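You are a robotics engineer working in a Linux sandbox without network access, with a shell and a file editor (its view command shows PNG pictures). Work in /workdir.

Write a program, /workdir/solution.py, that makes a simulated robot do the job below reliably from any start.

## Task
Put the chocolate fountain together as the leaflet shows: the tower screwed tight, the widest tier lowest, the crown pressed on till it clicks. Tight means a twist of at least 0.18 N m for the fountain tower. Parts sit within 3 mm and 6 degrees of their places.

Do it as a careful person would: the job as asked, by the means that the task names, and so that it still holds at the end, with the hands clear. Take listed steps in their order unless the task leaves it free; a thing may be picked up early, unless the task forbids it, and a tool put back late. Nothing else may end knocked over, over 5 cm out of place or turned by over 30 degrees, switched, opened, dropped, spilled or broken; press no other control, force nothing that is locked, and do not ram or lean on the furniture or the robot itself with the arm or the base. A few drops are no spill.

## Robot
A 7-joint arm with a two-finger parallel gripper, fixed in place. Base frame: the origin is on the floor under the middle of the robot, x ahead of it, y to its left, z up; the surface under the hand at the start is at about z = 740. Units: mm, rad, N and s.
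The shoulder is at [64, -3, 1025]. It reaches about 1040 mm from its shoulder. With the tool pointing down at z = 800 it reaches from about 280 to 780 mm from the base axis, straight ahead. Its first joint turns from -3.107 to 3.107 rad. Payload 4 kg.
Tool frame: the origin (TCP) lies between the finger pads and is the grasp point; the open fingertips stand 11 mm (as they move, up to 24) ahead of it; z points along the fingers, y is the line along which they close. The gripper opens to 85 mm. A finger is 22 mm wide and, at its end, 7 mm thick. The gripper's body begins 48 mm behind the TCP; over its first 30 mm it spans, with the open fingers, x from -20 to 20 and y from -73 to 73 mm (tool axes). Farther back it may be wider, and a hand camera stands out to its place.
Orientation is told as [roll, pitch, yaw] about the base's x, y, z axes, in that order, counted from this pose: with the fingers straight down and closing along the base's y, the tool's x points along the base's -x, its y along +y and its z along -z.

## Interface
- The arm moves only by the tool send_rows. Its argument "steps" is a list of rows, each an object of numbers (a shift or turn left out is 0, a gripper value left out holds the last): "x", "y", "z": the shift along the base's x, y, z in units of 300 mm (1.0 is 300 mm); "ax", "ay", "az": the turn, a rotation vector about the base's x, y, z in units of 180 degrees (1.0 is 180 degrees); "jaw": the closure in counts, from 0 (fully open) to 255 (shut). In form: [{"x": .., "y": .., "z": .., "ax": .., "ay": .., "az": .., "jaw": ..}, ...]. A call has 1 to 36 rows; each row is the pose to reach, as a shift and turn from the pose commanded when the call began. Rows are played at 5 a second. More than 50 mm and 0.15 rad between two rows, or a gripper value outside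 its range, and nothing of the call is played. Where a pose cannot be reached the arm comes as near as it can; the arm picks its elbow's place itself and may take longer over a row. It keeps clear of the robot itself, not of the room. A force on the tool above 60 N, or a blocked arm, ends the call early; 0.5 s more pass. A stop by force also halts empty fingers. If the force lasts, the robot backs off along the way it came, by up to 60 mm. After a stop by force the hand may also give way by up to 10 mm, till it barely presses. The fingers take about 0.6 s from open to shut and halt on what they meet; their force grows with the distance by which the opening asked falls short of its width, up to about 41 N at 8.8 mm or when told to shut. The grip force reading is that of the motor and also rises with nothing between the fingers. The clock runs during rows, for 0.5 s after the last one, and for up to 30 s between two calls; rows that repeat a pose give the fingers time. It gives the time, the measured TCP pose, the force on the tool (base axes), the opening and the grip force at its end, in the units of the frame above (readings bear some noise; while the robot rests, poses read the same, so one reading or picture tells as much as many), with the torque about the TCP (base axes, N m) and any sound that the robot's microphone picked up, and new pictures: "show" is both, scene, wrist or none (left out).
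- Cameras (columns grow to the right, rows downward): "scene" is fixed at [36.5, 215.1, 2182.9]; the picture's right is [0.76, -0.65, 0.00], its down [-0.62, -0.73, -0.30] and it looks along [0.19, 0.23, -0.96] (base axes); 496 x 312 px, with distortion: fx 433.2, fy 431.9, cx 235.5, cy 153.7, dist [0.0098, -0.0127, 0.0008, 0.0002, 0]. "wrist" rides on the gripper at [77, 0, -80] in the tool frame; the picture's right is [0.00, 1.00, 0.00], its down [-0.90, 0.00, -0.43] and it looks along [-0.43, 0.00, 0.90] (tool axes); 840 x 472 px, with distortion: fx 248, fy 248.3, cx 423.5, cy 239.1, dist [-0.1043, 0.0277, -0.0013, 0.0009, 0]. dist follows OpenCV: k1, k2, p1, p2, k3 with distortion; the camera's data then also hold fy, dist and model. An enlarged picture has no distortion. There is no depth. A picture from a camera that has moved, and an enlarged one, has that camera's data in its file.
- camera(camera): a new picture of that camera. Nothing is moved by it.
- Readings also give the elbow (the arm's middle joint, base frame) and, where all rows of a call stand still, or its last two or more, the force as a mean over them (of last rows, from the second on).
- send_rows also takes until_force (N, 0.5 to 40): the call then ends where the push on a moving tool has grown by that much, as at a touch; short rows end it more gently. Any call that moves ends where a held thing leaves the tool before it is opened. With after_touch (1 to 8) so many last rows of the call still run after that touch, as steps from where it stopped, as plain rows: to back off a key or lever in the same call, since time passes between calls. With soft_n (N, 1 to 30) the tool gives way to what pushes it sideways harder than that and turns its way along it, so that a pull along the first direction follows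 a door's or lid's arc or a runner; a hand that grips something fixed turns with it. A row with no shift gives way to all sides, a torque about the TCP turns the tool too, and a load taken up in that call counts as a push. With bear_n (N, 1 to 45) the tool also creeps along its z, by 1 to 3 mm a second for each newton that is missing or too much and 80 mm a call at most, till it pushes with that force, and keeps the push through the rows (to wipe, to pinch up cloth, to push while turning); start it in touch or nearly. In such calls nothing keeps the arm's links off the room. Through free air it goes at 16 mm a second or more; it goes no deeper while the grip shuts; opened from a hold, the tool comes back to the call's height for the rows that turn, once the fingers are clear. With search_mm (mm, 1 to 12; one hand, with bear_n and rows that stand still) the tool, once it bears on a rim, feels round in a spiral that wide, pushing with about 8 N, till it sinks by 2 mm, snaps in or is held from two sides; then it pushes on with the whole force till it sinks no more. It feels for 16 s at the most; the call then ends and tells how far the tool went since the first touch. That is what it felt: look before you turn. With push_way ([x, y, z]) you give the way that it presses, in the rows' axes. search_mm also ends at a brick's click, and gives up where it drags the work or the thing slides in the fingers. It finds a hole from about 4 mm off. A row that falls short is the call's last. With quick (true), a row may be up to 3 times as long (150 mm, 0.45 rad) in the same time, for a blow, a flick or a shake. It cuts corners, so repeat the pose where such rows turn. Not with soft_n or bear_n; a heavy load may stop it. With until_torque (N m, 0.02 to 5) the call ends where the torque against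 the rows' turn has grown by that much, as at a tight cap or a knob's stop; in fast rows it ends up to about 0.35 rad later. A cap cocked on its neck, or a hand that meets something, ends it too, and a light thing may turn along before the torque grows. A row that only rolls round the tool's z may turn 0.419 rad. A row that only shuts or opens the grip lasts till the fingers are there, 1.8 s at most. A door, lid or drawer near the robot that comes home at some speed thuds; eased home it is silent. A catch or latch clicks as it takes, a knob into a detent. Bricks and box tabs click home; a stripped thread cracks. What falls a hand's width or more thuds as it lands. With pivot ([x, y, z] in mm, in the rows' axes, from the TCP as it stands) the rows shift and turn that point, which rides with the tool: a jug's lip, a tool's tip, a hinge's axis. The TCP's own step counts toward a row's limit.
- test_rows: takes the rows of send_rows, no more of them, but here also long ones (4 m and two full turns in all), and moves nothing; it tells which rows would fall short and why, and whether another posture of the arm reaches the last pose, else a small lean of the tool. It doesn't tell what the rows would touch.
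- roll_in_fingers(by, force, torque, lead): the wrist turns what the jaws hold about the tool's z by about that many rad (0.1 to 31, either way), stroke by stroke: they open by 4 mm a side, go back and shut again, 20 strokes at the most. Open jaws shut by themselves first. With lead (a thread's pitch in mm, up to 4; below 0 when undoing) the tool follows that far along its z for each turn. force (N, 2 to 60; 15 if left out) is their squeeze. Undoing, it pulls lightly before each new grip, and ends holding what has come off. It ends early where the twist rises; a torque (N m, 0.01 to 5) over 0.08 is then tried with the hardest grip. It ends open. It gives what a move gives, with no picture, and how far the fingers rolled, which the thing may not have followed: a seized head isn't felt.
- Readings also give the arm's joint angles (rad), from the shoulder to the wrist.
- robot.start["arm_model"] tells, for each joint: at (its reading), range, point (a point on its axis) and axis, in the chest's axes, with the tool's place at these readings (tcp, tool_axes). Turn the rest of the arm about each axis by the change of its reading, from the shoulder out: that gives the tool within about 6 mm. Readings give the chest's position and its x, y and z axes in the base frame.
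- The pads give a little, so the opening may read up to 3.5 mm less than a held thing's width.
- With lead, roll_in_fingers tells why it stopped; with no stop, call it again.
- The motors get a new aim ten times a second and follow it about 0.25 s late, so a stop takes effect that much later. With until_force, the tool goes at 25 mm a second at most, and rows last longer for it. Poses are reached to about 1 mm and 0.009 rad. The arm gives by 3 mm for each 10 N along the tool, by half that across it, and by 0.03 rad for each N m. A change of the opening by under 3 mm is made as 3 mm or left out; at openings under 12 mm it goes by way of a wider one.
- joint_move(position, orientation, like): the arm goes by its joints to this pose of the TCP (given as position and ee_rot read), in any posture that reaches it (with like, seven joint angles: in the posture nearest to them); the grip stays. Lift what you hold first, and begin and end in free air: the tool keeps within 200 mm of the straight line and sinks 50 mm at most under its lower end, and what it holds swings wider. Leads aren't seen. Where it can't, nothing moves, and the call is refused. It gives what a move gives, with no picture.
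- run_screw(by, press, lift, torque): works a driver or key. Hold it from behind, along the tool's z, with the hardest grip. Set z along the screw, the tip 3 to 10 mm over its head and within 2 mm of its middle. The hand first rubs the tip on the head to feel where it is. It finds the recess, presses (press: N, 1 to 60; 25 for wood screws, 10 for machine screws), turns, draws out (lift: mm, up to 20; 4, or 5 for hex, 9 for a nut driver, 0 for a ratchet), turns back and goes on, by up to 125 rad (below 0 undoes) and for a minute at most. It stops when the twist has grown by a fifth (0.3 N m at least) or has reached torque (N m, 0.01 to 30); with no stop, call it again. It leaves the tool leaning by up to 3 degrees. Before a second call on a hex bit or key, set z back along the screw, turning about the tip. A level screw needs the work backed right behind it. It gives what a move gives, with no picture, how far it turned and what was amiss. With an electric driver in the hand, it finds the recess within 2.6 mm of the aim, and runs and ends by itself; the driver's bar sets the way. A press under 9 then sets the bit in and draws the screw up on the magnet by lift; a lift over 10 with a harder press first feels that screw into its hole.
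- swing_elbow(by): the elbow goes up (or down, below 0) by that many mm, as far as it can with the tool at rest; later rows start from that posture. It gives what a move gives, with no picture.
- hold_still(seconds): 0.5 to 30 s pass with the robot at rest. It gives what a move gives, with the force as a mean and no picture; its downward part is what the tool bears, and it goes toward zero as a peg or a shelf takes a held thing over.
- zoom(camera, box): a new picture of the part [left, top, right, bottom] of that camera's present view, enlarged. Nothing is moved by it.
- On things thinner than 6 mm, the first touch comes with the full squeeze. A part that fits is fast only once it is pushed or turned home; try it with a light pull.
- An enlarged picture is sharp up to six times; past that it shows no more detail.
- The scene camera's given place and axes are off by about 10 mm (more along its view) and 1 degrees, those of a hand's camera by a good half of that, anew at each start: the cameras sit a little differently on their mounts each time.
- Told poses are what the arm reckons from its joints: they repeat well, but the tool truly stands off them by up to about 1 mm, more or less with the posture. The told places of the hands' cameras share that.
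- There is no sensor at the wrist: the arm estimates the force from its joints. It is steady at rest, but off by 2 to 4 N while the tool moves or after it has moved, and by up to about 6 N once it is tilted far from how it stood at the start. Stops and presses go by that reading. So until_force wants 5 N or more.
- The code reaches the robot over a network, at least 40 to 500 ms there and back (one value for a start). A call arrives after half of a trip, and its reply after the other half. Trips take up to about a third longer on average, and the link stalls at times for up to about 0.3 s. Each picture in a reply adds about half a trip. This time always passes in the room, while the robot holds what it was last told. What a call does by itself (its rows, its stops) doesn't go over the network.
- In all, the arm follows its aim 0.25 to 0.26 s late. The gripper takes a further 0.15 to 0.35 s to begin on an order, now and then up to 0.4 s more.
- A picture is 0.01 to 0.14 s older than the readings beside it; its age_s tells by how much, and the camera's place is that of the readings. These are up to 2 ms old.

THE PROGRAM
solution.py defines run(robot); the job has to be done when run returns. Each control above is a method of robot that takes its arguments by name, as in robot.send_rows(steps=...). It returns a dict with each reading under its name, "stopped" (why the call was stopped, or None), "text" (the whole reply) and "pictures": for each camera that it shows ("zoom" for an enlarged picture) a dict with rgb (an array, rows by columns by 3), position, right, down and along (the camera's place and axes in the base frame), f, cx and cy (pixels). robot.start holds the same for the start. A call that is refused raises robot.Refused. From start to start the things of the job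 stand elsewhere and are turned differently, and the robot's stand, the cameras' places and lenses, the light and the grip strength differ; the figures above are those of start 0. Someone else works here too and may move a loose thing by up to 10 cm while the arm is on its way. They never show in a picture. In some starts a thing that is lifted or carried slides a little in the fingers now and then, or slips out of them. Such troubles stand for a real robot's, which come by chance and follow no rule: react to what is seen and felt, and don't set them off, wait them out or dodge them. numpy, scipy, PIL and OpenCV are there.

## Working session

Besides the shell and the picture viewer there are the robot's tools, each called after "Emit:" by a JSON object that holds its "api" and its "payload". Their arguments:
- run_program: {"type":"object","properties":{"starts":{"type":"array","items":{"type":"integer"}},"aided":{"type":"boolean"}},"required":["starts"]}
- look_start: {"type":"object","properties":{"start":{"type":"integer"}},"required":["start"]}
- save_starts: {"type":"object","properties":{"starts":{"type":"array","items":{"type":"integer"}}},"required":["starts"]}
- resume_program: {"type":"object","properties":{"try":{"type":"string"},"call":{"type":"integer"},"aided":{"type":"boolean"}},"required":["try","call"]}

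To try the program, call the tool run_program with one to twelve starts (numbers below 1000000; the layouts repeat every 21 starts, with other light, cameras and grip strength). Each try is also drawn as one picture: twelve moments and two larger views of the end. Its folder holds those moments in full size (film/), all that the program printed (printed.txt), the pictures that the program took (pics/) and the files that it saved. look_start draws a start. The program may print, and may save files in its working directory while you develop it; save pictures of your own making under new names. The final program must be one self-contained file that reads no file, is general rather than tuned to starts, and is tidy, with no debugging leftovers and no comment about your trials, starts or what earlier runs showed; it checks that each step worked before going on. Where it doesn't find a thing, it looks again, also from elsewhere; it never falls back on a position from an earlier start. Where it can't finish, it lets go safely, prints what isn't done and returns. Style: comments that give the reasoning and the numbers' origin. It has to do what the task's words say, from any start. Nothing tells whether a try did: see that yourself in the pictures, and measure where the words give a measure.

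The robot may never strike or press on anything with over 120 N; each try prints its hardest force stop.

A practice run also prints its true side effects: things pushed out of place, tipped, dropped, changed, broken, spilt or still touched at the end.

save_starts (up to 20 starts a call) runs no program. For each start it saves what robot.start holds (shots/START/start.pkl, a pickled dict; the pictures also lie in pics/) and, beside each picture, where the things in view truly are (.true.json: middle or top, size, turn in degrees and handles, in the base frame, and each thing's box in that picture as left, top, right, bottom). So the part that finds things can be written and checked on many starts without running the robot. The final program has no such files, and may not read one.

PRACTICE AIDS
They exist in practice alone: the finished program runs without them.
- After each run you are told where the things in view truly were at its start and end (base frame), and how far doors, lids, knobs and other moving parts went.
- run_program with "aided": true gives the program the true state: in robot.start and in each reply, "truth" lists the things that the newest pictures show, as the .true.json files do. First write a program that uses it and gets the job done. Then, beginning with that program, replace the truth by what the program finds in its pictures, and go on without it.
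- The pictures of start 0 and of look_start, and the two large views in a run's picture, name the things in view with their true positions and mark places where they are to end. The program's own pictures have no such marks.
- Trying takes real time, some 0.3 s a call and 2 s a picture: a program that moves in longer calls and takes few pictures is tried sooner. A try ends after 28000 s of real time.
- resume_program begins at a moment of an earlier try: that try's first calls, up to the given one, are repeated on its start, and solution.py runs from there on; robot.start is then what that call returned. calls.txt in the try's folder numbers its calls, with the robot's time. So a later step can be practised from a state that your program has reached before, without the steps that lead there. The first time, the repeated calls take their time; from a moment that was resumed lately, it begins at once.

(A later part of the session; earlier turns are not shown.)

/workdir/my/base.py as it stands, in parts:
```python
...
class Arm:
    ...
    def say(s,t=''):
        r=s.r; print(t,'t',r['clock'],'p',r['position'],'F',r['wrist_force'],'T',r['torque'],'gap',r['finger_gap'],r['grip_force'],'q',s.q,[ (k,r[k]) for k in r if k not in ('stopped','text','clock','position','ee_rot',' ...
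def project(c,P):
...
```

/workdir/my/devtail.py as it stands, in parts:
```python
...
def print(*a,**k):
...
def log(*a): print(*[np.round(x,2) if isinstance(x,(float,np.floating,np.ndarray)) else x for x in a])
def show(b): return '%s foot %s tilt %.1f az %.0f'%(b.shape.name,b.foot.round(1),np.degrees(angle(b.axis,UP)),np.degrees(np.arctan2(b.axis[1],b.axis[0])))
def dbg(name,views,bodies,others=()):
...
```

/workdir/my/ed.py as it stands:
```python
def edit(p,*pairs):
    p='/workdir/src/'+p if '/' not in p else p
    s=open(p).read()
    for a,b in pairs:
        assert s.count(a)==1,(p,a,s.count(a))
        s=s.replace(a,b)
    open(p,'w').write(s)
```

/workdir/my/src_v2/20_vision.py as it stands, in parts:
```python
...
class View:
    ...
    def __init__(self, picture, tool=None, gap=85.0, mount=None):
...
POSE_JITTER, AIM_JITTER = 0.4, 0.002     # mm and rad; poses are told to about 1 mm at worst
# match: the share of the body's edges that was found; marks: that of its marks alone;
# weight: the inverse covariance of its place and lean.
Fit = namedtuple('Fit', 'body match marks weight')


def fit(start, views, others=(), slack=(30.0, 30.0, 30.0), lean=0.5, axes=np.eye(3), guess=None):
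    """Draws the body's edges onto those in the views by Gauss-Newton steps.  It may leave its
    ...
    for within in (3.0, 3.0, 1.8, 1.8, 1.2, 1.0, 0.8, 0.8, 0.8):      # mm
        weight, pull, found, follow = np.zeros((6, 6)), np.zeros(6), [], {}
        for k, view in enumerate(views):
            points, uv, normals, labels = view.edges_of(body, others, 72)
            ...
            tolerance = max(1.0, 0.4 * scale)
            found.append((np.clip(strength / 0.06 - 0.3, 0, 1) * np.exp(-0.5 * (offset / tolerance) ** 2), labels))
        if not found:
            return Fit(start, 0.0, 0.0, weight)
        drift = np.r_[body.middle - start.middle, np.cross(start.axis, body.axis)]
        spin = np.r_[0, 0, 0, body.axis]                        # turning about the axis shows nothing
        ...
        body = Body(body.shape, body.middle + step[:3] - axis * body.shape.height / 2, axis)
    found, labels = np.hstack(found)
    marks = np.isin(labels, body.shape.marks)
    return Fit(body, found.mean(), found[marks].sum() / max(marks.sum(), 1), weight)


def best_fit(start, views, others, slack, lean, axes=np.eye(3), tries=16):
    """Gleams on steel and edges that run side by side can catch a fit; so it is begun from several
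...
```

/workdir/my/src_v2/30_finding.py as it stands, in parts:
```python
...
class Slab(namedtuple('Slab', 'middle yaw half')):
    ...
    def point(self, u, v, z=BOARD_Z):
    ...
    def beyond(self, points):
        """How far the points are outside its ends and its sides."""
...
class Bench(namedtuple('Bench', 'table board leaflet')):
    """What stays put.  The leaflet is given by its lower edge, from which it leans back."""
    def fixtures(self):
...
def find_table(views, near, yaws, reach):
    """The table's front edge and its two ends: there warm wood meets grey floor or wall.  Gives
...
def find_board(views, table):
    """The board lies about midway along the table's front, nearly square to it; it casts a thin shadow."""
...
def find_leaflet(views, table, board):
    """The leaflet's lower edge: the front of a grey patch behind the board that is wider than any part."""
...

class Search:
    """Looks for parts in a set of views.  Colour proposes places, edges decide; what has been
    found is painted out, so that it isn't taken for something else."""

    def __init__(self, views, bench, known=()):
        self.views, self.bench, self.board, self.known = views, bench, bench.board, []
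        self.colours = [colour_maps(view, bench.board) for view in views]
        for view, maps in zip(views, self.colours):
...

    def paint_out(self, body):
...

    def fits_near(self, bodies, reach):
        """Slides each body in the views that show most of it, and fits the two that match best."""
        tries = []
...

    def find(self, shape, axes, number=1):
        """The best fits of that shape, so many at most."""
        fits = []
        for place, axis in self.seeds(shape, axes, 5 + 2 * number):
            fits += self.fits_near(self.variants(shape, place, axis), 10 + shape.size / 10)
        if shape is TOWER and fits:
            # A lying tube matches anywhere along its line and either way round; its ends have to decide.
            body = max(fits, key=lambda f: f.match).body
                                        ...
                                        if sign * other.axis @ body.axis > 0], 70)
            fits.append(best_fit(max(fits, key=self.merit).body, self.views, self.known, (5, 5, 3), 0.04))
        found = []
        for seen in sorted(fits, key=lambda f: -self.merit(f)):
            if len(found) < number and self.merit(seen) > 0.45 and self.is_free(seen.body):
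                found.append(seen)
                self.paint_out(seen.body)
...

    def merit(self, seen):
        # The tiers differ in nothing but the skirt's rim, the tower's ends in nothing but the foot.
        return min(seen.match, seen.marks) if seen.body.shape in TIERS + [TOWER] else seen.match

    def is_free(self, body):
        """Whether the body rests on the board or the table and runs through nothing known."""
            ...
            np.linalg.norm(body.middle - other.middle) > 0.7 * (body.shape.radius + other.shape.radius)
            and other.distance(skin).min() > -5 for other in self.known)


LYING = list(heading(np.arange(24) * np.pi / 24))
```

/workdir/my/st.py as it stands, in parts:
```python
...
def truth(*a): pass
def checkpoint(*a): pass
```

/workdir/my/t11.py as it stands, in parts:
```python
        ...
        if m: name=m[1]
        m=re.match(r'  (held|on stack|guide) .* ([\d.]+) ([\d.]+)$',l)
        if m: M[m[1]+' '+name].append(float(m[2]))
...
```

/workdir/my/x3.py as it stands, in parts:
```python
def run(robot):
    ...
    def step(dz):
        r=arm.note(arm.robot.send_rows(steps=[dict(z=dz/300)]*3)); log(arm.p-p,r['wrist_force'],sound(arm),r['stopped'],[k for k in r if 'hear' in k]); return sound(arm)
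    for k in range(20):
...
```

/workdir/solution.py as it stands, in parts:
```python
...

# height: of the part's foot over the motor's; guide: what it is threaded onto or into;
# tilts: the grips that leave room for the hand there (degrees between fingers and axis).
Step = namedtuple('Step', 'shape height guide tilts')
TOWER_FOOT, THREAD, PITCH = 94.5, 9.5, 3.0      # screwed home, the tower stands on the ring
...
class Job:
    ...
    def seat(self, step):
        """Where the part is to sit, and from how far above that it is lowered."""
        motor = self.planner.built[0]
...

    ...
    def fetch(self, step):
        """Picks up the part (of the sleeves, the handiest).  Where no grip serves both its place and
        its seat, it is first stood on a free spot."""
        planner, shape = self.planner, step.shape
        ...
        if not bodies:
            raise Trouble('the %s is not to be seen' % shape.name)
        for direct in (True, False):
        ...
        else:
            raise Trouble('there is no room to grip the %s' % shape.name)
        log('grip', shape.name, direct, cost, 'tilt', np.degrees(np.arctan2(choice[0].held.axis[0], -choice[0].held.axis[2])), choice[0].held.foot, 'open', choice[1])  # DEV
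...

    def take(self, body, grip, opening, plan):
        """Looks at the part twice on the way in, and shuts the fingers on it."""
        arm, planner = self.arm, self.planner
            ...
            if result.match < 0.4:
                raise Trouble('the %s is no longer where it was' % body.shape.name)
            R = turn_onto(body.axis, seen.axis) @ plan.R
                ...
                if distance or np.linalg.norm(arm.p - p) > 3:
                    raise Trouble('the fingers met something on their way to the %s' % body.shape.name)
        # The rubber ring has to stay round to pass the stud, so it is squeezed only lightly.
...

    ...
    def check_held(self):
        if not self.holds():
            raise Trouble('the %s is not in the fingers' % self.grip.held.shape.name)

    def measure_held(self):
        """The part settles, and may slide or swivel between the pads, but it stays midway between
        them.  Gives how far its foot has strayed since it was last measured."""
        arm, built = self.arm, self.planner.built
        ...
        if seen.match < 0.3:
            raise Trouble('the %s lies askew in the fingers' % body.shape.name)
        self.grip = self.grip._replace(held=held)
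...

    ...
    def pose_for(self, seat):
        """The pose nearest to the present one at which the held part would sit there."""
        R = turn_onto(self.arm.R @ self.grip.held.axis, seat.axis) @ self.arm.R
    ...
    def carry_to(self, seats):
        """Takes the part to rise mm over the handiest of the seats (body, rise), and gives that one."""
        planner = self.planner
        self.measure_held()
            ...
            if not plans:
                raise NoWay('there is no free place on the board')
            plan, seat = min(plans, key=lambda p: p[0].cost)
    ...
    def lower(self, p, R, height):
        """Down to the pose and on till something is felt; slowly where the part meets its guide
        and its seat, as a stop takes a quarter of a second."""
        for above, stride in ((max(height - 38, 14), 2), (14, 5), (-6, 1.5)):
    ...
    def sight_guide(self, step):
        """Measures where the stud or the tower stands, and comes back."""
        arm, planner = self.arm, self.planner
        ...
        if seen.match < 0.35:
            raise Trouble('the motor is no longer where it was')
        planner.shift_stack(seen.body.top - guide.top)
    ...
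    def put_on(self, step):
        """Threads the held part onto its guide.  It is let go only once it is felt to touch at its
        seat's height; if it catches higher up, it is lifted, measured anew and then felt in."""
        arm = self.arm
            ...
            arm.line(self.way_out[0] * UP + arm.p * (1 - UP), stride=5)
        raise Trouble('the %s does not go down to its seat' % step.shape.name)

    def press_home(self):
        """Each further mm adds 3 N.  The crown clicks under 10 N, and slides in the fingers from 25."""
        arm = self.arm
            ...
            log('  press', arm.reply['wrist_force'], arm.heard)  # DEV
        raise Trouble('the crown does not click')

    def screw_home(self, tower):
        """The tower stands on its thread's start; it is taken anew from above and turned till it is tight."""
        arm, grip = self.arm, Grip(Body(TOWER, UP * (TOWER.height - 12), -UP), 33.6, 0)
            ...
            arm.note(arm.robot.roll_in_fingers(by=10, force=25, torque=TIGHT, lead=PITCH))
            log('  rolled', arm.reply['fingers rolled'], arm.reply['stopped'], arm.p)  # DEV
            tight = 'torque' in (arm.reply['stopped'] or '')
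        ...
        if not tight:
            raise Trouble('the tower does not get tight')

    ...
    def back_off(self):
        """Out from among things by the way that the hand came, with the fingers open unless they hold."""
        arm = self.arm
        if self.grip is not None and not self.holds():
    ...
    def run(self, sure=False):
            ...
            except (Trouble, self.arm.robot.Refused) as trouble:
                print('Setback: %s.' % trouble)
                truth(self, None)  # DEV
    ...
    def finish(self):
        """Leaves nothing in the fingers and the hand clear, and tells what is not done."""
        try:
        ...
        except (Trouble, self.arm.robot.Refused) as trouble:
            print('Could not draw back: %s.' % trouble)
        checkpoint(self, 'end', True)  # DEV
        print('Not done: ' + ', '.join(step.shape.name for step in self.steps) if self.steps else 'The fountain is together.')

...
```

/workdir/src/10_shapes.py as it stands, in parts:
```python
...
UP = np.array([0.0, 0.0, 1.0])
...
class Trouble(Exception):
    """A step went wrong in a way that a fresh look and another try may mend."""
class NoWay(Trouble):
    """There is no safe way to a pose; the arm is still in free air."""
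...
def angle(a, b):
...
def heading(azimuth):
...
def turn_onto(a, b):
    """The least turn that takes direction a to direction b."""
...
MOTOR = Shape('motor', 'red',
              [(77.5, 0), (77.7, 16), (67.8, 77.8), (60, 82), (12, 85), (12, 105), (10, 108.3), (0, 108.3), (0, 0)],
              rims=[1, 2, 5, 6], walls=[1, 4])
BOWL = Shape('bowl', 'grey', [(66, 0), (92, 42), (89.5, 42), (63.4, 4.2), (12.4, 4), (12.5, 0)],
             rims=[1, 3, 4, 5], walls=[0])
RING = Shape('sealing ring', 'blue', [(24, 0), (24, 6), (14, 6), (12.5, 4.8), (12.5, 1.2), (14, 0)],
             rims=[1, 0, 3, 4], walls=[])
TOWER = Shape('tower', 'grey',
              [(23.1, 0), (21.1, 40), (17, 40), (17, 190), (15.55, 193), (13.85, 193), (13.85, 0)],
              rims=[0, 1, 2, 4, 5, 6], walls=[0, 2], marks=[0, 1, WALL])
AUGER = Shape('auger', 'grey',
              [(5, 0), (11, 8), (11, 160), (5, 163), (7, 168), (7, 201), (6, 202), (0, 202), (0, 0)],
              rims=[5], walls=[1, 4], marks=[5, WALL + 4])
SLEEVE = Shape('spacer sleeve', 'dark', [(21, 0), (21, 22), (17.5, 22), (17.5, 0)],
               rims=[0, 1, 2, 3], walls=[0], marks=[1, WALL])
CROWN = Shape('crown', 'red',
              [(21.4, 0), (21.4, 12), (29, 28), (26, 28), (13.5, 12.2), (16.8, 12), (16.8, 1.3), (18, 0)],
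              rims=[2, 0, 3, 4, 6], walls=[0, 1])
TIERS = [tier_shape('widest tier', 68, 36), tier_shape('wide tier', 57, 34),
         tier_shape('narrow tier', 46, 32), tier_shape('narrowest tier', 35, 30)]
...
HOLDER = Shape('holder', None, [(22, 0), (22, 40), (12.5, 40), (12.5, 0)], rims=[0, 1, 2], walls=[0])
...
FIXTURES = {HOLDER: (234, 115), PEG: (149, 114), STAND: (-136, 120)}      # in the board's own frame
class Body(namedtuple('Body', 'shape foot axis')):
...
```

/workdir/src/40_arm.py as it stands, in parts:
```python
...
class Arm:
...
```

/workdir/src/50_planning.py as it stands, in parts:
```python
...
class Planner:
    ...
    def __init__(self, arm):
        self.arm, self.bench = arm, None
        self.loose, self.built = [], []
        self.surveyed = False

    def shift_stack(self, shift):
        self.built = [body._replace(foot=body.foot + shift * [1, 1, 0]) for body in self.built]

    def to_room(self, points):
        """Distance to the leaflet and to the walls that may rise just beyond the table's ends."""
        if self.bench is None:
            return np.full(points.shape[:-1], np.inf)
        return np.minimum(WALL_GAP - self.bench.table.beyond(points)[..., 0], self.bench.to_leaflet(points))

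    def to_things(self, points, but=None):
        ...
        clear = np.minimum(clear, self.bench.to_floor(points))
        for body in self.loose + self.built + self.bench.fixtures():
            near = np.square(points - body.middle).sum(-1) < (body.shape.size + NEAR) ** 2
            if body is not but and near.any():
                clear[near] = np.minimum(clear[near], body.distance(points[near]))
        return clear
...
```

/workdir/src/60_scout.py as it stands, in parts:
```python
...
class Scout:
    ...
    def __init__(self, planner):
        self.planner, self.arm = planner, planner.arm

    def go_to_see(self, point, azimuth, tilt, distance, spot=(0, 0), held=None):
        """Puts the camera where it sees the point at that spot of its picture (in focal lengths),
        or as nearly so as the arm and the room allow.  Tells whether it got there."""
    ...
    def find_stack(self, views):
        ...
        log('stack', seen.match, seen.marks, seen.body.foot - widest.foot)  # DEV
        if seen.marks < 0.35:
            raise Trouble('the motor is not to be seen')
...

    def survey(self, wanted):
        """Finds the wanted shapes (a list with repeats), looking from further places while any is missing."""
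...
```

```bash
cd /workdir && for f in runs/025_*/printed.txt; do grep -v "TRUTH\|dbg\|route\|vantage" $f | awk -v f=$f '/^grip/{g=$0} /NO TOUCH|  down.* (20.8|10.51|102.97|5.94|5.28) *\]/{print f, g; print; n=3; next} n>0{print; n--}' | cut -c1-150; done
```

```text
runs/025_start1/printed.txt grip tower True 1.9 tilt 75.0 [-96.59   0.    37.79] open 52
  down stopped in row 10: the force o [ 0.56 -0.59  5.94] [0.6, -1.2, -0.5] [0.02, 0.28, -0.01]
  wider 0.5 0.47
  held [0.55 1.16 6.47] [-0.14  3.53 -0.42] y -0.01 0.0 0.5 0.4
  part off [-4.64  4.27  4.75] tilt 3.74
runs/025_start1/printed.txt grip tower True 1.9 tilt 75.0 [-96.59   0.    37.79] open 52
  down NO TOUCH [ 0.15 -0.23 -6.56] [0.3, -3.1, -2.2]
  wider 0.52 0.52
  held [-0.45 -0.53 -1.55] [ 0.06 -0.36  0.18] y -0.33 0.0 0.52 0.65
  part off [ 1.3  -0.98 -6.61] tilt 0.25
runs/025_start1/printed.txt grip tower True 1.9 tilt 75.0 [-96.59   0.    37.79] open 52
  down NO TOUCH [-0.43  0.02 -6.35] [-0.8, -1.7, -1.9]
  wider 0.49 0.49
  held [-0.51 -0.23 -1.77] [ 0.01 -0.46  0.03] y -0.23 0.0 0.49 0.62
  part off [ 1.17 -0.93 -6.03] tilt 0.45
runs/025_start10/printed.txt grip bowl True 1.36 tilt 0.0 [ 0.   54.03 86.07] open 22.0
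  down stopped in row 13: the force o [-0.58  1.08 20.8 ] [-1.5, 0.0, -3.4] [0.18, -0.12, 0.07]
  held [ 0.1  -0.08  0.37] [0.1  0.03 0.02] y 64.4 0.54 0.81 0.64
  part off [-0.01  1.36 20.32] tilt 0.14
  held [-0.04 -0.09  0.33] [0.04 0.08 0.05] y 64.32 0.54 0.82 0.68
runs/025_start2/printed.txt grip sealing ring True 1.46 tilt 15.0 [-3.75  0.   24.04] open 66
  down stopped in row 7: the force on [ 0.17 -0.3  10.51] [-0.7, 1.7, 2.1] [-0.27, -0.3, -0.01]
  held [-0.7   0.02 -1.14] [ -0.34 -14.1   -1.29] y -0.76 0.07 0.92 0.0
  part off [ 0.08 -0.63 10.91] tilt 13.97
  held [-0.26  0.05  0.46] [-0.12 -4.15 -0.39] y -0.73 0.06 0.92 0.0
runs/025_start2/printed.txt grip sealing ring True 1.46 tilt 15.0 [-3.75  0.   24.04] open 66
  down stopped in row 10: the force o [ 0.27 -0.54  5.28] [-0.8, 1.9, 2.7] [-0.49, 0.03, 0.04]
  NOTE 277.3 None stopped in row 5: the held thing left the tool; the commanded pose is now the measured one [289.4 463.  866.2] 46.1
  search stopped in row 5: the held thing left the tool; the commanded pose is now the measured one [ 0.27 -3.94  5.28]
  down stopped in row 4: the force on [ 0.3  -0.2   5.18] [-0.2, 1.6, 2.4] [-0.45, 0.02, 0.05]
runs/025_start5/printed.txt grip spacer sleeve True 1.83 tilt 60.0 [-18.64   0.    21.73] open 60
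  down stopped in row 10: the force o [ -0.13  -0.24 102.97] [-2.2, 0.6, -0.1] [-0.15, 0.02, 0.05]
  held [-0.25 -0.04  0.03] [ 0.11 -1.31  0.15] y 0.58 0.02 0.89 0.86
  part off [ -0.33   0.   102.56] tilt 1.43
  held [0.23 0.02 0.02] [-0.07  1.41 -0.07] y 0.58 0.02 0.8 0.84
runs/025_start8/printed.txt grip tower True 6.4 tilt 75.0 [-96.59   0.    42.79] open 43
  down NO TOUCH [ 0.07  0.14 -6.11] [-1.8, -1.4, -4.5]
  wider 0.42 0.47
  held [ 1.09 -0.45 -0.18] [-0.03 -0.21  0.24] y -1.05 0.15 0.42 0.0
  part off [-0.22  0.5  -5.58] tilt 0.49
runs/025_start8/printed.txt grip tower True 6.4 tilt 75.0 [-96.59   0.    42.79] open 43
  down NO TOUCH [-0.16  0.51 -5.11] [-0.8, 1.2, -3.7]
  wider 0.39 0.41
  held [-1.62 -0.49 -0.59] [-0.04  0.22  0.01] y -1.42 0.15 0.39 0.0
  part off [-0.26  0.01 -7.23] tilt 0.25
runs/025_start8/printed.txt grip tower True 6.4 tilt 75.0 [-96.59   0.    42.79] open 43
  down NO TOUCH [ 0.44  0.08 -6.36] [-1.7, 1.2, -4.8]
  wider 0.45 0.4
  held [-4.18 -0.11  0.91] [-0.09  1.07 -0.35] y -1.93 0.15 0.45 0.0
  part off [  3.1   -0.62 -10.28] tilt 1.35
```

```bash
cd /workdir && cat > /tmp/e.py <<'E'
exec(open('/workdir/my/ed.py').read())
edit('20_vision.py',
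("""# match: the share of the body's edges that was found; marks: that of its marks alone;
# weight: the inverse covariance of its place and lean.
Fit = namedtuple('Fit', 'body match marks weight')
""","""

class Fit(namedtuple('Fit', 'body match marks shown weight')):
    \"\"\"match: the share of the edges in view that was found; marks: that of the marks alone; shown: the
    share of the outline that the best view shows; weight: the inverse covariance of place and lean.\"\"\"

    @property
    def merit(self):
        \"\"\"How sure it is that this very part is there: a few edges, or those that it shares with
        its like, may match by chance.\"\"\"
        return min(self.match, (self.match + 2 * self.marks) / 3) * min(2 * self.shown, 1)
"""),
("""            return Fit(start, 0.0, 0.0, weight)
""","""            return Fit(start, 0.0, 0.0, 0.0, weight)
"""),
("""        weight, pull, found, follow = np.zeros((6, 6)), np.zeros(6), [], {}
""","""        weight, pull, found, follow = np.zeros((6, 6)), np.zeros(6), {}, {}
"""),
("""            found.append((np.clip(strength / 0.06 - 0.3, 0, 1) * np.exp(-0.5 * (offset / tolerance) ** 2), labels))
""","""            found[view] = np.clip(strength / 0.06 - 0.3, 0, 1) * np.exp(-0.5 * (offset / tolerance) ** 2), labels
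"""),
("""    found, labels = np.hstack(found)
    marks = np.isin(labels, body.shape.marks)
    return Fit(body, found.mean(), found[marks].sum() / max(marks.sum(), 1), weight)
""","""    view = max(found, key=lambda v: len(found[v][0]))
    shown = len(found[view][0]) / len(body.outline(view.eye, 72)[0])
    found, labels = np.hstack(list(found.values()))
    marks = np.isin(labels, body.shape.marks)
    return Fit(body, found.mean(), found[marks].mean() if marks.sum() > 3 else found.mean(), shown, weight)
"""))
edit('30_finding.py',
("""    def __init__(self, views, bench, known=()):
        self.views, self.bench, self.board, self.known = views, bench, bench.board, []
""","""    def __init__(self, views, bench, known=(), misses=()):
        self.views, self.bench, self.board, self.known, self.misses = views, bench, bench.board, [], misses
"""),
("""        # The tiers differ in nothing but the skirt's rim, the tower's ends in nothing but the foot.
        return min(seen.match, seen.marks) if seen.body.shape in TIERS + [TOWER] else seen.match
""","""        \"\"\"What was not there on a closer look yields to other finds, but isn't ruled out.\"\"\"
        return seen.merit if not repeats(seen.body, self.misses) else min(seen.merit, FOUND + 0.001)
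"""),
("""            if len(found) < number and self.merit(seen) > 0.45 and self.is_free(seen.body):
""","""            if len(found) < number and seen.merit > FOUND and self.is_free(seen.body):
"""),
("""            and other.distance(skin).min() > -5 for other in self.known)
""","""            and np.mean(other.distance(skin) < -0.7) < 0.04 for other in self.known)
"""),
("""class Search:
""","""FOUND = 0.45      # seen from afar, parts have merits of 0.5 to 0.9, and chance patterns less than this


def repeats(body, bodies):
    \"\"\"How many of the bodies are that shape at that place.\"\"\"
    return sum(other.shape is body.shape and np.linalg.norm(other.middle - body.middle) < 12 for other in bodies)


class Search:
"""),
("""    def fits_near(self, bodies, reach):
""","""    def recall(self, bodies):
        \"\"\"Those of the bodies that are still seen at their places, or whose places don't show.\"\"\"
        kept = []
        for body in bodies:
            others = self.known + [other for other in bodies if other is not body]
            seen = fit(body, self.views, others, slack=(2, 2, 1), lean=0.03)
            if seen.shown < 0.5 or seen.merit > FOUND - 0.07:
                kept.append(body if seen.shown < 0.5 else seen.body)
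        for body in kept:
            self.paint_out(body)
        return kept

    def fits_near(self, bodies, reach):
"""))
E
python3 /tmp/e.py; (python3 my/bench.py 025 1 2 3 4 5 3:097 > /tmp/a.txt &  python3 my/bench.py 025 6 7 8 9 10 7:104,106 > /tmp/b.txt; wait); cat /tmp/a.txt /tmp/b.txt
```

```text
1 001 4 15s bowl 0.84, ring 0.77, crown 0.58, widest 0.77, wide 0.81, narrow 0.70, narrowest 0.73, auger 0.78, tower 0.79 az-63, sleeve 0.65, sleeve 0.64, sleeve 0.64
2 001 4 14s bowl 0.81, ring 0.80, crown 0.70, widest 0.83, wide 0.78, narrow 0.81, narrowest 0.88, auger 0.81, tower 0.79 az-176, sleeve 0.64, sleeve 0.64, sleeve 0.63
3 001 4 14s bowl 0.82, ring 0.75, crown 0.72, widest 0.74, wide 0.74, narrow 0.70, narrowest 0.61, auger 0.76, tower 0.76 az-157, sleeve 0.68, sleeve 0.68, sleeve 0.56
4 001 4 16s bowl 0.85, ring 0.84, crown 0.77, widest 0.84, wide 0.88, narrow 0.65, narrowest 0.86, auger 0.82, tower 0.78 az82, sleeve 0.70, sleeve 0.69, sleeve 0.59
5 001 4 14s bowl 0.84, ring 0.74, crown 0.81, widest 0.75, wide 0.82, narrow 0.74, narrowest 0.73, auger 0.73, tower 0.82 az-7, sleeve 0.69, sleeve 0.57, sleeve 0.50
3 097 4 4s crown 0.73, narrowest 0.52, sleeve 0.63
6 001 4 14s bowl 0.85, ring 0.89, crown 0.83, widest 0.83, wide 0.82, narrow 0.82, narrowest 0.70, auger 0.76, tower 0.75 az-160, sleeve 0.70, sleeve 0.69, sleeve 0.64
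7 001 4 14s bowl 0.83, ring 0.74, crown 0.62, widest 0.75, wide 0.73, narrow 0.77, narrowest 0.66, auger 0.69, tower 0.73 az88, sleeve 0.62, sleeve 0.61, sleeve 0.59 E6
8 001 4 15s bowl 0.88, ring 0.73, crown 0.80, widest 0.78, wide 0.76, narrow 0.80, narrowest 0.88, auger 0.77, tower 0.73 az40, sleeve MISSING, sleeve 0.73, sleeve 0.63
9 001 4 13s bowl 0.81, ring 0.84, crown 0.90, widest 0.89, wide 0.83, narrow 0.76, narrowest 0.88, auger 0.73, tower 0.75 az-142, sleeve 0.73, sleeve 0.66, sleeve 0.62
10 001 4 15s bowl 0.86, ring 0.79, crown 0.70, widest 0.81, wide 0.74, narrow 0.82, narrowest 0.66, auger 0.78, tower 0.76 az-18, sleeve 0.69, sleeve 0.65, sleeve 0.59
7 104 4 5s crown 0.65, narrow 0.79, narrowest 0.57, sleeve MISSING, sleeve 0.56
7 106 11 14s crown 0.62, narrow 0.80, narrowest 0.52, sleeve 0.56, sleeve 0.54
```

```bash
cd /workdir && grep -n "FOUND" src/*.py && grep -n "def bend\|def hand_room\|short=" src/50_planning.py
```

```text
src/30_finding.py:136:FOUND = 0.45      # seen from afar, parts have merits of 0.5 to 0.9, and chance patterns less than this
src/30_finding.py:231:            if seen.shown < 0.5 or seen.merit > FOUND - 0.07:
src/30_finding.py:261:            if len(found) < number and seen.merit > FOUND and self.is_free(seen.body):
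src/30_finding.py:268:        return seen.merit if not repeats(seen.body, self.misses) else min(seen.merit, FOUND + 0.001)
89:    def hand_room(self, points, but=None):
104:    def bend(self, held):
134:    def plan_place(self, seat, rise, grip, start, short=0.0):
```

```bash
cd /workdir && cat > /tmp/e.py <<'E'
exec(open('/workdir/my/ed.py').read())
edit('30_finding.py',
("""FOUND = 0.45      # seen from afar, parts have merits of 0.5 to 0.9, and chance patterns less than this


""",""),
("seen.merit > FOUND - 0.07:","seen.merit > 0.35:"),
("seen.merit > FOUND and","seen.merit > least and"),
("min(seen.merit, FOUND + 0.001)","0.3 * seen.merit"),
("""    def find(self, shape, axes, number=1):
        \"\"\"The best fits of that shape, so many at most.\"\"\"
""","""    def find(self, shape, axes, number=1, least=0.45):
        \"\"\"The best fits of that shape, so many at most, and none with less than the least merit.\"\"\"
"""),
("""        if shape is TOWER and fits:
            # A lying tube""","""        if shape.height > 100 and fits:
            # A lying tube"""),
("""            fits.append(best_fit(max(fits, key=self.merit).body, self.views, self.known, (5, 5, 3), 0.04))
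""","""            fits.append(best_fit(max(fits, key=self.merit).body, self.views, self.known, (5, 5, 3), 0.04, tries=8))
"""),
("""LYING = list(heading(np.arange(24) * np.pi / 24))
""","""LYING = list(heading(np.arange(24) * np.pi / 24))
# How else than upright a part may come to rest after a fall; the tower may be laid out so, too.
FALLEN = {SLEEVE: LYING[::6], AUGER: LYING, TOWER: LYING}
"""))
edit('50_planning.py',
("""        self.loose, self.built = [], []
        self.surveyed = False

    def shift_stack(self, shift):
        self.built = [body._replace(foot=body.foot + shift * [1, 1, 0]) for body in self.built]
""","""        self.loose, self.built = [], []
        self.perched = []           # a part on the stack that is not yet known to sit right
        self.surveyed = False

    def things(self, but=None):
        return [body for body in self.loose + self.built + self.perched + self.bench.fixtures() if body is not but]

    def shift_stack(self, shift):
        for bodies in (self.built, self.perched):
            bodies[:] = [body._replace(foot=body.foot + shift * [1, 1, 0]) for body in bodies]
"""),
("""        for body in self.loose + self.built + self.bench.fixtures():
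""","""        for body in self.things(but):
"""),
("            if body is not but and near.any():\n","            if near.any():\n"))
s=open('/workdir/src/60_scout.py').read()
s=s[:s.index("    def survey(self, wanted):")]+'''    def find_parts(self, views, wanted, least):
        """Brings the list of loose parts up to date, and gives those of the wanted shapes (a list
        with repeats) that are missing.  least: the merit that a new find must have."""
        planner = self.planner
        if not planner.surveyed:
            table, wide = planner.bench.table, views + [self.overview]
            table = find_table(wide, table.middle, table.yaw + np.radians(np.arange(-3, 3.1, 0.2)), 45)[1]
            board = find_board(views, table)
            planner.bench = Bench(table, board, find_leaflet(wide, table, board))
        self.find_stack(views)
        search = Search(views, planner.bench, planner.built + planner.bench.fixtures()[:2], self.misses)
        loose, missing = search.recall([body for body in planner.loose if not repeats(body, self.misses)]), []
        # What is easily told by colour or size goes first and is then out of the way.
        for shape in [BOWL, RING, CROWN] + TIERS + [AUGER, TOWER, SLEEVE]:
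            number = wanted.count(shape) - sum(body.shape is shape for body in loose)
            if number > 0:
                axes = [UP] + (FALLEN.get(shape, []) if planner.surveyed or shape is TOWER else [])
                found = search.find(shape, axes, number, least)
                for seen in found: log('  found', show(seen.body), seen.merit)  # DEV
                loose += [seen.body for seen in found]
                missing += [shape] * (number - len(found))
        planner.loose, planner.surveyed = loose, True
        log('missing', [shape.name for shape in missing])  # DEV
        dbg('survey', views, search.known)  # DEV
        return missing
'''
s=s.replace("""        self.planner, self.arm = planner, planner.arm
""","""        self.planner, self.arm = planner, planner.arm
        self.overview = None        # the first view, from high over the table
        self.misses = []            # parts at places where they were expected, but not got hold of
""")
s=s.replace("""        if seen.marks < 0.35:""","""        if seen.marks < 0.35:""")
open('/workdir/src/60_scout.py','w').write(s)
E
python3 /tmp/e.py
cat > src/70_job.py <<'E'


# --------------------------------------------------------------------------------- the job

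# height: of the part's foot over the motor's; guide: what it is threaded onto or into;
# tilts: the grips that leave room for the hand there (degrees between fingers and axis).
Step = namedtuple('Step', 'shape height guide tilts')
TOWER_FOOT, THREAD, PITCH = 94.5, 9.5, 3.0      # screwed home, the tower stands on the ring
ABOVE, BESIDE = (0, 15, -15, 30, -30, 45, 60), (60, 68, 76)
ANY_TILT = ABOVE + (-45, 75)
STEPS = [Step(BOWL, 85.0, MOTOR, None), Step(RING, 88.5, MOTOR, ABOVE),
         Step(TOWER, TOWER_FOOT + THREAD, MOTOR, (60, 75, 90, 45, 105, 0)), Step(AUGER, 108.0, TOWER, ABOVE + (75, 90))]
for k, tier in enumerate(TIERS):     # a collar and a sleeve take up 40 mm of the tower between them
    if k:
        STEPS.append(Step(SLEEVE, TOWER_FOOT + 18 + 40 * k, TOWER, BESIDE))
    STEPS.append(Step(tier, TOWER_FOOT + 58 + 40 * k - tier.height, TOWER, BESIDE + ((45, 30, 15, 0) if k == 3 else ())))
STEPS.append(Step(CROWN, TOWER_FOOT + 181, TOWER, ABOVE))
TURNING_GRIP = Grip(Body(TOWER, UP * (TOWER.height - 12), -UP), 33.6, 0)      # from above, along the tower

TOUCH = 7.0       # N; the force reading is off by up to 4 N while the arm moves
TIGHT = 0.3       # N m; well over the 0.18 asked for, and under the 0.45 at which the motor turns along
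SEATED = 3.5      # mm; a part that has caught on something stands higher than this
SETBACKS = 8      # for one part, before the job is given up


class Job:
    def __init__(self, robot):
        self.arm = Arm(robot)
        self.planner = Planner(self.arm)
        self.scout = Scout(self.planner)
        self.steps = list(STEPS)
        self.grip = None            # how the present part lies in the fingers
        self.way_out = None         # the free pose from which the hand went in among things

    def seat(self, step):
        """Where the part is to sit, and from how far above that it is lowered."""
        motor = self.planner.built[0]
        seat = Body(step.shape, motor.at(step.height), UP)
        return seat, max(body.top[2] for body in self.planner.built) + 22 - seat.foot[2]

    # ---- picking up

    def free_spots(self, shape, but=None):
        """The few places on the board where the part would stand with the most room round it, each
        with the height to lower it from.  The auger stands only in its cup."""
        planner, board = self.planner, self.planner.bench.board
        if shape is AUGER:
            return [(Body(AUGER, board.point(*FIXTURES[HOLDER]), UP), HOLDER.height + 20)]
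        places = board.point(*np.meshgrid(np.arange(-300, 301, 30), np.arange(-120, 121, 30))).reshape(-1, 3)
        places = places[board.beyond(places).max(1) < -shape.radius - 10]
        room = np.min([np.linalg.norm((places - body.at(h))[:, :2], axis=1) - body.shape.radius
                       for body in planner.things(but) for h in np.linspace(0, body.shape.height, 5)], 0)
        # The arm is freest some 600 mm from its shoulder.
        out = np.linalg.norm((places - self.arm.shoulder)[:, :2], axis=1)
        merit = np.where(room > shape.radius + 10, np.minimum(room, shape.radius + 70) - 0.1 * np.abs(out - 600), -np.inf)
        spots = []
        while len(spots) < 3 and np.isfinite(merit.max()):
            spots.append((Body(shape, places[merit.argmax()], UP), 50.0))
            merit[np.linalg.norm(places - spots[-1][0].foot, axis=1) < 100] = -np.inf
        return spots

    def fetch(self, step):
        """Picks up the part (of the sleeves, the handiest).  Where no grip serves both its place and
        its seat, it is first stood on a free spot."""
        planner, shape, (seat, rise) = self.planner, step.shape, self.seat(step)
        bodies = planner.perched or [body for body in planner.loose if body.shape is shape]
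        if not bodies:
            raise Trouble('the %s is not to be seen' % shape.name)
        # High enough to come off the stack if it has caught there, or out of the auger's cup.
        lift = rise - (bodies[0].foot - seat.foot)[2] if planner.perched else 60 if shape.height > 100 else 35
        if planner.perched and shape is TOWER:
            self.unscrew(bodies[0])
            return self.lift(30)
        for direct in (True, False):
            grips = list(wall_grips() if shape is BOWL else round_grips(shape, step.tilts if direct else ANY_TILT))
            choices = []
            for body in bodies:
                cost, choice = planner.choose_grip(body, grips, [(seat, rise)] if direct else self.free_spots(shape, body))
                choices.append((cost + 5 * repeats(body, self.scout.misses), choice, body))
            cost, choice, body = min(choices, key=lambda c: c[0])
            if choice is not None:
                break
        else:
            self.scout.misses += bodies
            raise Trouble('there is no room to grip the %s' % shape.name)
        log('grip', shape.name, direct, cost, 'tilt', np.degrees(np.arctan2(choice[0].held.axis[0], -choice[0].held.axis[2])), choice[0].held.foot, 'open', choice[1])  # DEV
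        self.take(body, *choice)
        self.lift(max(lift, 25))
        if not direct:
            self.set_down()

    def take(self, body, grip, opening, plan):
        """Looks at the part twice on the way in, and shuts the fingers on it."""
        arm, planner, misses = self.arm, self.planner, self.scout.misses
        # A poor match may be a moved part or a false find; if it is found there again, it is only poorly lit.
        least = 0.4 if repeats(body, misses) else 0.55
        misses.append(body)
        arm.set_gap(opening)
        planner.go(plan)
        self.way_out = arm.p, arm.R
        seen, views, others = body, [], planner.things(body)
        for distance in (22, 0):
            views.append(arm.look(seen.skin(), 14))
            result = best_fit(seen, views, others, slack=(4, 4, 2), lean=0.05)
            log('  seen', show(result.body), 'moved', result.body.middle - seen.middle, result.match, result.marks, result.shown)  # DEV
            dbg('take', views[-1:], [result.body], others)  # DEV
            seen = result.body
            if result.match < least:
                raise Trouble('the %s is no longer where it was' % body.shape.name)
            R = turn_onto(body.axis, seen.axis) @ plan.R
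            p = seen.foot - R @ grip.held.foot
            if not self.feel_toward(p + distance * way_in(R), R, 10 if distance else 3, 3):
                raise Trouble('the fingers met something on their way to the %s' % body.shape.name)
        arm.set_gap(0)
        log('  gap', arm.gap, arm.reply['grip_force'], arm.reply['wrist_force'])  # DEV
        self.grip = grip._replace(held=seen.seen_from(arm.p, arm.R))
        planner.loose, planner.perched = [other for other in planner.loose if other is not body], []
        self.check_held()
        misses.pop()

    def feel_toward(self, p, R, stride, within):
        """Goes toward the pose till something is felt, and tells whether it came that near.  The
        force estimate jumps where a joint changes its direction, so a touch counts if it is felt twice."""
        arm, last = self.arm, np.inf
        while True:
            stopped = arm.line(p, R, stride=stride, until_force=TOUCH)
            left = np.linalg.norm(arm.p - p)
            if stopped: log('  touch', arm.reply['stopped'][:40], arm.p - p, arm.reply['wrist_force'], arm.reply['torque'])  # DEV
            if not stopped or left < within:
                return True
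            if left > last - 2 or 'force' not in arm.reply['stopped']:
                return False
            last, stride = left, min(stride, 2)

    def lift(self, height):
        self.arm.line(self.arm.p + UP * height, stride=12)
        self.check_held()
        self.way_out = None

    def holds(self):
        """The pads give, so the opening reads up to 3.5 mm short."""
        return self.grip is not None and max(self.grip.width - 6, 1.5) < self.arm.gap < self.grip.width + 4

    def check_held(self):
        if not self.holds():
            raise Trouble('the %s is not in the fingers' % self.grip.held.shape.name)

    def measure_held(self, least=0.3):
        """The part settles, and may slide or swivel between the pads, but it stays midway between
        them.  Gives how far its foot has strayed since it was last measured."""
        arm, built = self.arm, self.planner.built
        self.check_held()
        view = arm.look(self.grip.held.moved(arm.p, arm.R).skin(), 12)
        body = self.grip.held.moved(arm.p, arm.R)
        seen = best_fit(body, [view], built, slack=(3, 2, 3), lean=(0.03, 0.08, 0.03), axes=arm.R)
        if seen.match < 0.6:
            wider = best_fit(body, [view], built, slack=(9, 2, 9), lean=(0.05, 0.3, 0.05), axes=arm.R, tries=40)
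            log('  wider', seen.match, wider.match)  # DEV
            seen = wider if wider.match > seen.match + 0.08 else seen
        held = seen.body.seen_from(arm.p, arm.R)
        log('  held', held.foot - self.grip.held.foot, np.degrees(np.cross(self.grip.held.axis, held.axis)), 'y', held.middle[1], held.axis[1], seen.match, seen.marks)  # DEV
        dbg('held', [view], [seen.body], self.planner.built)  # DEV
        if seen.match < least:
            raise Trouble('the %s lies askew in the fingers' % body.shape.name)
        self.grip = self.grip._replace(held=held)
        return np.linalg.norm(seen.body.foot - body.foot)

    # ---- putting on

    def pose_for(self, seat):
        """The pose nearest to the present one at which the held part would sit there."""
        R = turn_onto(self.arm.R @ self.grip.held.axis, seat.axis) @ self.arm.R
        return seat.foot - R @ self.grip.held.foot, R

    def carry_to(self, seats, shorts=(3,), least=0.3):
        """Takes the part to rise mm over the handiest of the seats (body, rise), and gives that one.
        shorts: how far above its seat the hand may meet something, the lesser preferred."""
        planner = self.planner
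        if not seats:
            raise NoWay('there is no free place on the board')
        self.measure_held(least)
        for _ in range(3):
            plans = [(planner.plan_place(*seat, self.grip, self.arm.q, short), seat, short) for seat in seats for short in shorts]
            plan, seat, _ = min(plans, key=lambda p: p[0].cost + p[2])
            planner.go(plan, self.grip.held)
            if self.measure_held(least) < 5:
                break
        return seat

    def lower(self, p, R, height):
        """Down to the pose and on till something is felt; slowly where the part meets its guide
        and its seat, as a stop takes a quarter of a second."""
        for above, stride, within in ((max(height - 38, 14), 2, 0), (14, 5, 0), (-6, 1.5, 6 + SEATED)):
            if self.arm.p[2] - p[2] > above + 2 and not self.feel_toward(p + above * UP, R, stride, within):
                break
        log('  down', (self.arm.reply['stopped'] or 'NO TOUCH')[:30], self.arm.p - p)  # DEV

    def let_go(self):
        """Opens and draws back; gives the part as it was left."""
        arm = self.arm
        body = self.grip.held.moved(arm.p, arm.R)
        arm.set_gap(min(self.grip.width + 14, 85))
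        arm.line(arm.p - 45 * arm.R[:, 2], stride=12)
        self.grip = self.way_out = None
        return body

    def set_down(self):
        """Stands the held part on a free spot of the board, even if it is not well seen in the fingers."""
        spot, rise = self.carry_to(self.free_spots(self.grip.held.shape), shorts=(3, 15), least=0)
        p, R = self.pose_for(spot)
        self.way_out = p + rise * UP, R
        self.lower(p, R, rise)
        self.check_held()
        body = self.let_go()
        self.planner.loose.append(self.planner.bench.rest(body.shape, body.middle, UP))

    def sight_guide(self, step):
        """Measures where the stud or the tower stands, and comes back."""
        arm, planner = self.arm, self.planner
        guide = next(body for body in planner.built if body.shape is step.guide)
        rest = [body for body in planner.built if body is not guide]
        home = Plan(0, arm.p, arm.R, arm.q)
        views = self.scout.sight(guide, rest, self.grip.held)
        seen = best_fit(guide, views, rest, slack=(3, 3, 1.5), lean=0.005)
        log('  guide', seen.body.top - guide.top, seen.match, seen.marks)  # DEV
        dbg('guide', views, [seen.body], rest)  # DEV
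        if seen.match < 0.35:
            raise Trouble('the motor is no longer where it was')
        planner.shift_stack(seen.body.top - guide.top)
        planner.go(home, self.grip.held)

    def put_on(self, step):
        """Threads the held part onto its guide.  It is let go only once it is felt to touch at its
        seat's height; if it catches higher up, it is lifted, measured anew and then felt in."""
        arm = self.arm
        self.carry_to([self.seat(step)])
        self.sight_guide(step)
        seat, rise = self.seat(step)
        # The ring is snug on the stud and wedges if it is pushed; let go, it slides down by itself.
        play = 13 if step.shape is RING else SEATED
        arm.heard = ''
        for attempt in range(3):
            self.measure_held()
            p, R = self.pose_for(seat)
            self.way_out = p + rise * UP, R
            arm.line(p + (rise - 8) * UP, R, stride=4)
            truth(self, step.shape)  # DEV
            self.lower(p, R, rise)
            if attempt and arm.p[2] - p[2] > play and self.holds():
                arm.rows([(arm.p, arm.R)] * 5, bear_n=9, search_mm=4, push_way=[0, 0, -1])
                log('  search', arm.reply['stopped'], arm.p - p)  # DEV
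                self.lower(np.r_[arm.p[:2], p[2]], arm.R, arm.p[2] - p[2])
            self.measure_held()
            off = self.grip.held.moved(arm.p, arm.R).foot - seat.foot
            log('  part off', off, 'tilt', np.degrees(angle(arm.R @ self.grip.held.axis, UP)))  # DEV
            if -SEATED - 1 < off[2] < play and np.hypot(*off[:2]) < 5:
                if step.shape is CROWN:
                    self.press_home()
                self.planner.perched = [self.let_go()]
                return
            truth(self, step.shape)  # DEV
            arm.line(self.way_out[0] * UP + arm.p * (1 - UP), stride=5)
        raise Trouble('the %s does not go down to its seat' % step.shape.name)

    def press_home(self):
        """Each further mm adds 3 N.  The crown clicks under 10 N, and slides in the fingers from 25."""
        arm = self.arm
        for _ in range(7):
            if 'snap' in arm.heard or 'click' in arm.heard:
                return
            arm.rows([(arm.p - 1.2 * UP, arm.R)] * 3)
            log('  press', arm.reply['wrist_force'], arm.heard)  # DEV
        raise Trouble('the crown does not click')

    def screw_home(self, tower):
        """The tower stands on its thread's start; it is taken anew from above and turned till it is tight."""
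        arm, tight = self.arm, False
        self.take(tower, TURNING_GRIP, 60, self.planner.plan_pick(tower, TURNING_GRIP, 60))
        for _ in range(5):          # the thread takes some 20 rad
            arm.note(arm.robot.roll_in_fingers(by=10, force=25, torque=TIGHT, lead=PITCH))
            log('  rolled', arm.reply['fingers rolled'], arm.reply['stopped'], arm.p)  # DEV
            tight = 'torque' in (arm.reply['stopped'] or '')
            if tight:
                break
        self.planner.perched = [self.let_go()]
        if not tight:
            raise Trouble('the tower does not get tight')

    def unscrew(self, tower):
        """A tower that has jammed on its thread is turned back till it comes off in the fingers."""
        arm = self.arm
        self.take(tower, TURNING_GRIP, 60, self.planner.plan_pick(tower, TURNING_GRIP, 60))
        for _ in range(4):
            arm.note(arm.robot.roll_in_fingers(by=-10, force=25, torque=0.42, lead=-PITCH))
            log('  unrolled', arm.reply['fingers rolled'], arm.reply['stopped'], arm.p, arm.gap)  # DEV
            if self.holds():
                return arm.set_gap(0)
        self.planner.perched = [self.let_go()]
        raise Trouble('the tower does not come off its thread')

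    def find_on_stack(self, step, views, least):
        """Looks for the part on the stack's axis, at its seat or caught higher up, and notes it as perched."""
        planner, (seat, rise) = self.planner, self.seat(step)
        seen = best_fit(seat, views, planner.built, slack=(1.5, 1.5, 5), lean=0.03, tries=8)
        if seen.match < least:
            fits = [fit(seat._replace(foot=seat.foot + h * UP), views, planner.built, (3, 3, 3), 0.08)
                    for h in np.arange(-THREAD, rise - 15, 4)]
            # The collars and the tower's own rims match a sleeve at many heights, so this asks for more.
            seen, least = max(fits, key=lambda f: f.merit), 0.72 if step.shape is SLEEVE else 0.55
        log('  on stack', seen.body.foot - seat.foot, np.degrees(angle(seen.body.axis, UP)), seen.match, seen.marks, seen.shown)  # DEV
        dbg('check', views, [seen.body], planner.built)  # DEV
        truth(self, step.shape)  # DEV
        planner.perched = [seen.body] if seen.match >= least else []
        return bool(planner.perched)

    def confirm(self, step):
        """Ticks off the perched part if it sits as it should; the tower is screwed home first."""
        planner, seat = self.planner, self.seat(step)[0]
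        if step.shape is TOWER and planner.perched[0].foot[2] < seat.foot[2] + SEATED:
            self.screw_home(planner.perched[0])
            seat = seat._replace(foot=seat.foot - THREAD * UP)
            if not self.find_on_stack(step._replace(height=TOWER_FOOT), self.scout.sight(seat, planner.built), 0.5):
                raise Trouble('the tower is not to be seen on the motor')
        if abs(planner.perched[0].foot[2] - seat.foot[2]) < SEATED and (step.shape is not CROWN or 'snap' in self.arm.heard):
            planner.perched = []
            planner.built.append(seat)
            self.steps.pop(0)

    # ---- the whole

    def advance(self):
        step = self.steps[0]
        if self.grip is None:
            self.fetch(step)
        if self.grip is not None:
            self.put_on(step)
            if self.find_on_stack(step, [self.arm.look(self.seat(step)[0].skin(), 14)], 0.45):
                self.confirm(step)
            if self.steps and self.steps[0] is step:
                self.planner.perched = self.planner.perched or [self.seat(step)[0]]
                raise Trouble('the %s is not seen to sit right' % step.shape.name)

    def back_off(self):
        """Out from among things by the way that the hand came, with the fingers open unless they hold.
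        A part that has left them is taken to stand right below, till it is found again."""
        arm, planner = self.arm, self.planner
        if self.grip is not None and not self.holds():
            lost, seat = self.grip.held.moved(arm.p, arm.R), self.seat(self.steps[0])[0]
            if np.hypot(*(lost.foot - seat.foot)[:2]) < 30:
                planner.perched = [seat]
            else:
                planner.loose.append(planner.bench.rest(lost.shape, lost.middle, lost.axis))
                self.scout.misses.append(planner.loose[-1])
            arm.set_gap(min(max(self.grip.width, arm.gap) + 14, 85))
            self.grip = None
        pose, self.way_out = self.way_out, None
        if pose is not None:
            arm.line(*pose, stride=6, until_force=20)

    def take_stock(self, setbacks):
        """At the start and after a setback nothing is taken for granted: the stack and the parts
        are looked for, from further places and with less doubt while any is missing."""
        planner, scout, step = self.planner, self.scout, self.steps[0]
        if not planner.built:
            scout.get_bearings()
        if self.grip is not None:
            scout.find_stack(scout.sweep(SURVEY_ROUNDS[0], self.grip.held))
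            if setbacks > 1:
                self.set_down()
            return
        self.arm.set_gap(85)
        views, wanted = [], [later.shape for later in self.steps]
        for places, least in zip(SURVEY_ROUNDS, (0.45, 0.42, 0.37)):
            views += scout.sweep(places)
            missing = scout.find_parts(views, wanted, least)
            if places is SURVEY_ROUNDS[0]:
                if step.shape not in missing:
                    planner.perched = []
                elif self.find_on_stack(step, scout.sight(self.seat(step)[0], planner.built), 0.72):
                    missing.remove(step.shape)
                    wanted.remove(step.shape)
            if not missing:
                break
        if planner.perched:
            self.confirm(step)

    def run(self, sure=False):
        setbacks, left = 0, len(self.steps)
        while self.steps and setbacks < SETBACKS:
            try:
                checkpoint(self, self.steps[0].shape.name, sure)  # DEV
                if not sure:
                    self.back_off()
                    self.take_stock(setbacks)
                    sure = True
                else:
                    self.advance()
            except (Trouble, self.arm.robot.Refused) as trouble:
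                print('Setback: %s.' % trouble)
                truth(self, None)  # DEV
                setbacks, sure = setbacks + 1, False
            if len(self.steps) < left:
                setbacks, left = 0, len(self.steps)
        self.finish()

    def finish(self):
        """Leaves nothing in the fingers and the hand clear, and tells what is not done."""
        for _ in range(3):
            try:
                self.back_off()
                if self.planner.surveyed:
                    self.scout.sweep(SURVEY_ROUNDS[0][:1], self.grip and self.grip.held)
                if self.grip is None:
                    break
                self.set_down()
            except (Trouble, self.arm.robot.Refused) as trouble:
                print('Could not draw back: %s.' % trouble)
        checkpoint(self, 'end', True)  # DEV
        print('Not done: ' + ', '.join(step.shape.name for step in self.steps) if self.steps else 'The fountain is together.')


def run(robot):
    Job(robot).run()
E
python3 my/build.py; grep -n "best(\|plan_place\|plan_pick" src/*.py | cut -c1-170
```

```text
1817 lines
src/50_planning.py:113:    def best(self, stops, R, extra=0.0, gaps=(85,), but=None, bend=0, start=None, travel=0.15):
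src/50_planning.py:132:    def plan_pick(self, body, grip, opening, bend=0):
src/50_planning.py:137:        return self.best(stops, R, extra, [opening] * 4 + [grip.width], body, bend)
src/50_planning.py:139:    def plan_place(self, seat, rise, grip, start, short=0.0):
src/50_planning.py:144:        return self.best(stops + [stops[-1] - 30 * R[..., 2]], R, 0.0, [grip.width] * 3 + [min(grip.width + 14, 85)] * 2,
src/50_planning.py:154:                pick = self.plan_pick(body, grip, grip.width + play, bend)
src/50_planning.py:157:                    total = cost + self.plan_place(seat, rise, grip, pick.q).cost
src/60_scout.py:32:        return self.go_to_best(p, R, np.abs(changes) @ [2, 4, 5], held, 0.15)
src/60_scout.py:34:    def go_to_best(self, p, R, cost, held, travel):
src/60_scout.py:37:            planner.go(planner.best([p], R, cost + planner.held_cost(p, R, held), [self.arm.gap],
src/60_scout.py:63:            if self.go_to_best(p, R, np.where(share > 0.4, cost, np.inf), held, 0.5):
src/60_scout.py:83:            planner.go(planner.best([(arm.shoulder + 420 * heading(out + aside) + 260 * UP - R @ CAMERA_AT)[None]], R[None]))
src/70_job.py:183:            plans = [(planner.plan_place(*seat, self.grip, self.arm.q, short), seat, short) for seat in seats for short in shorts]
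src/70_job.py:278:        self.take(tower, TURNING_GRIP, 60, self.planner.plan_pick(tower, TURNING_GRIP, 60))
src/70_job.py:292:        self.take(tower, TURNING_GRIP, 60, self.planner.plan_pick(tower, TURNING_GRIP, 60))
```

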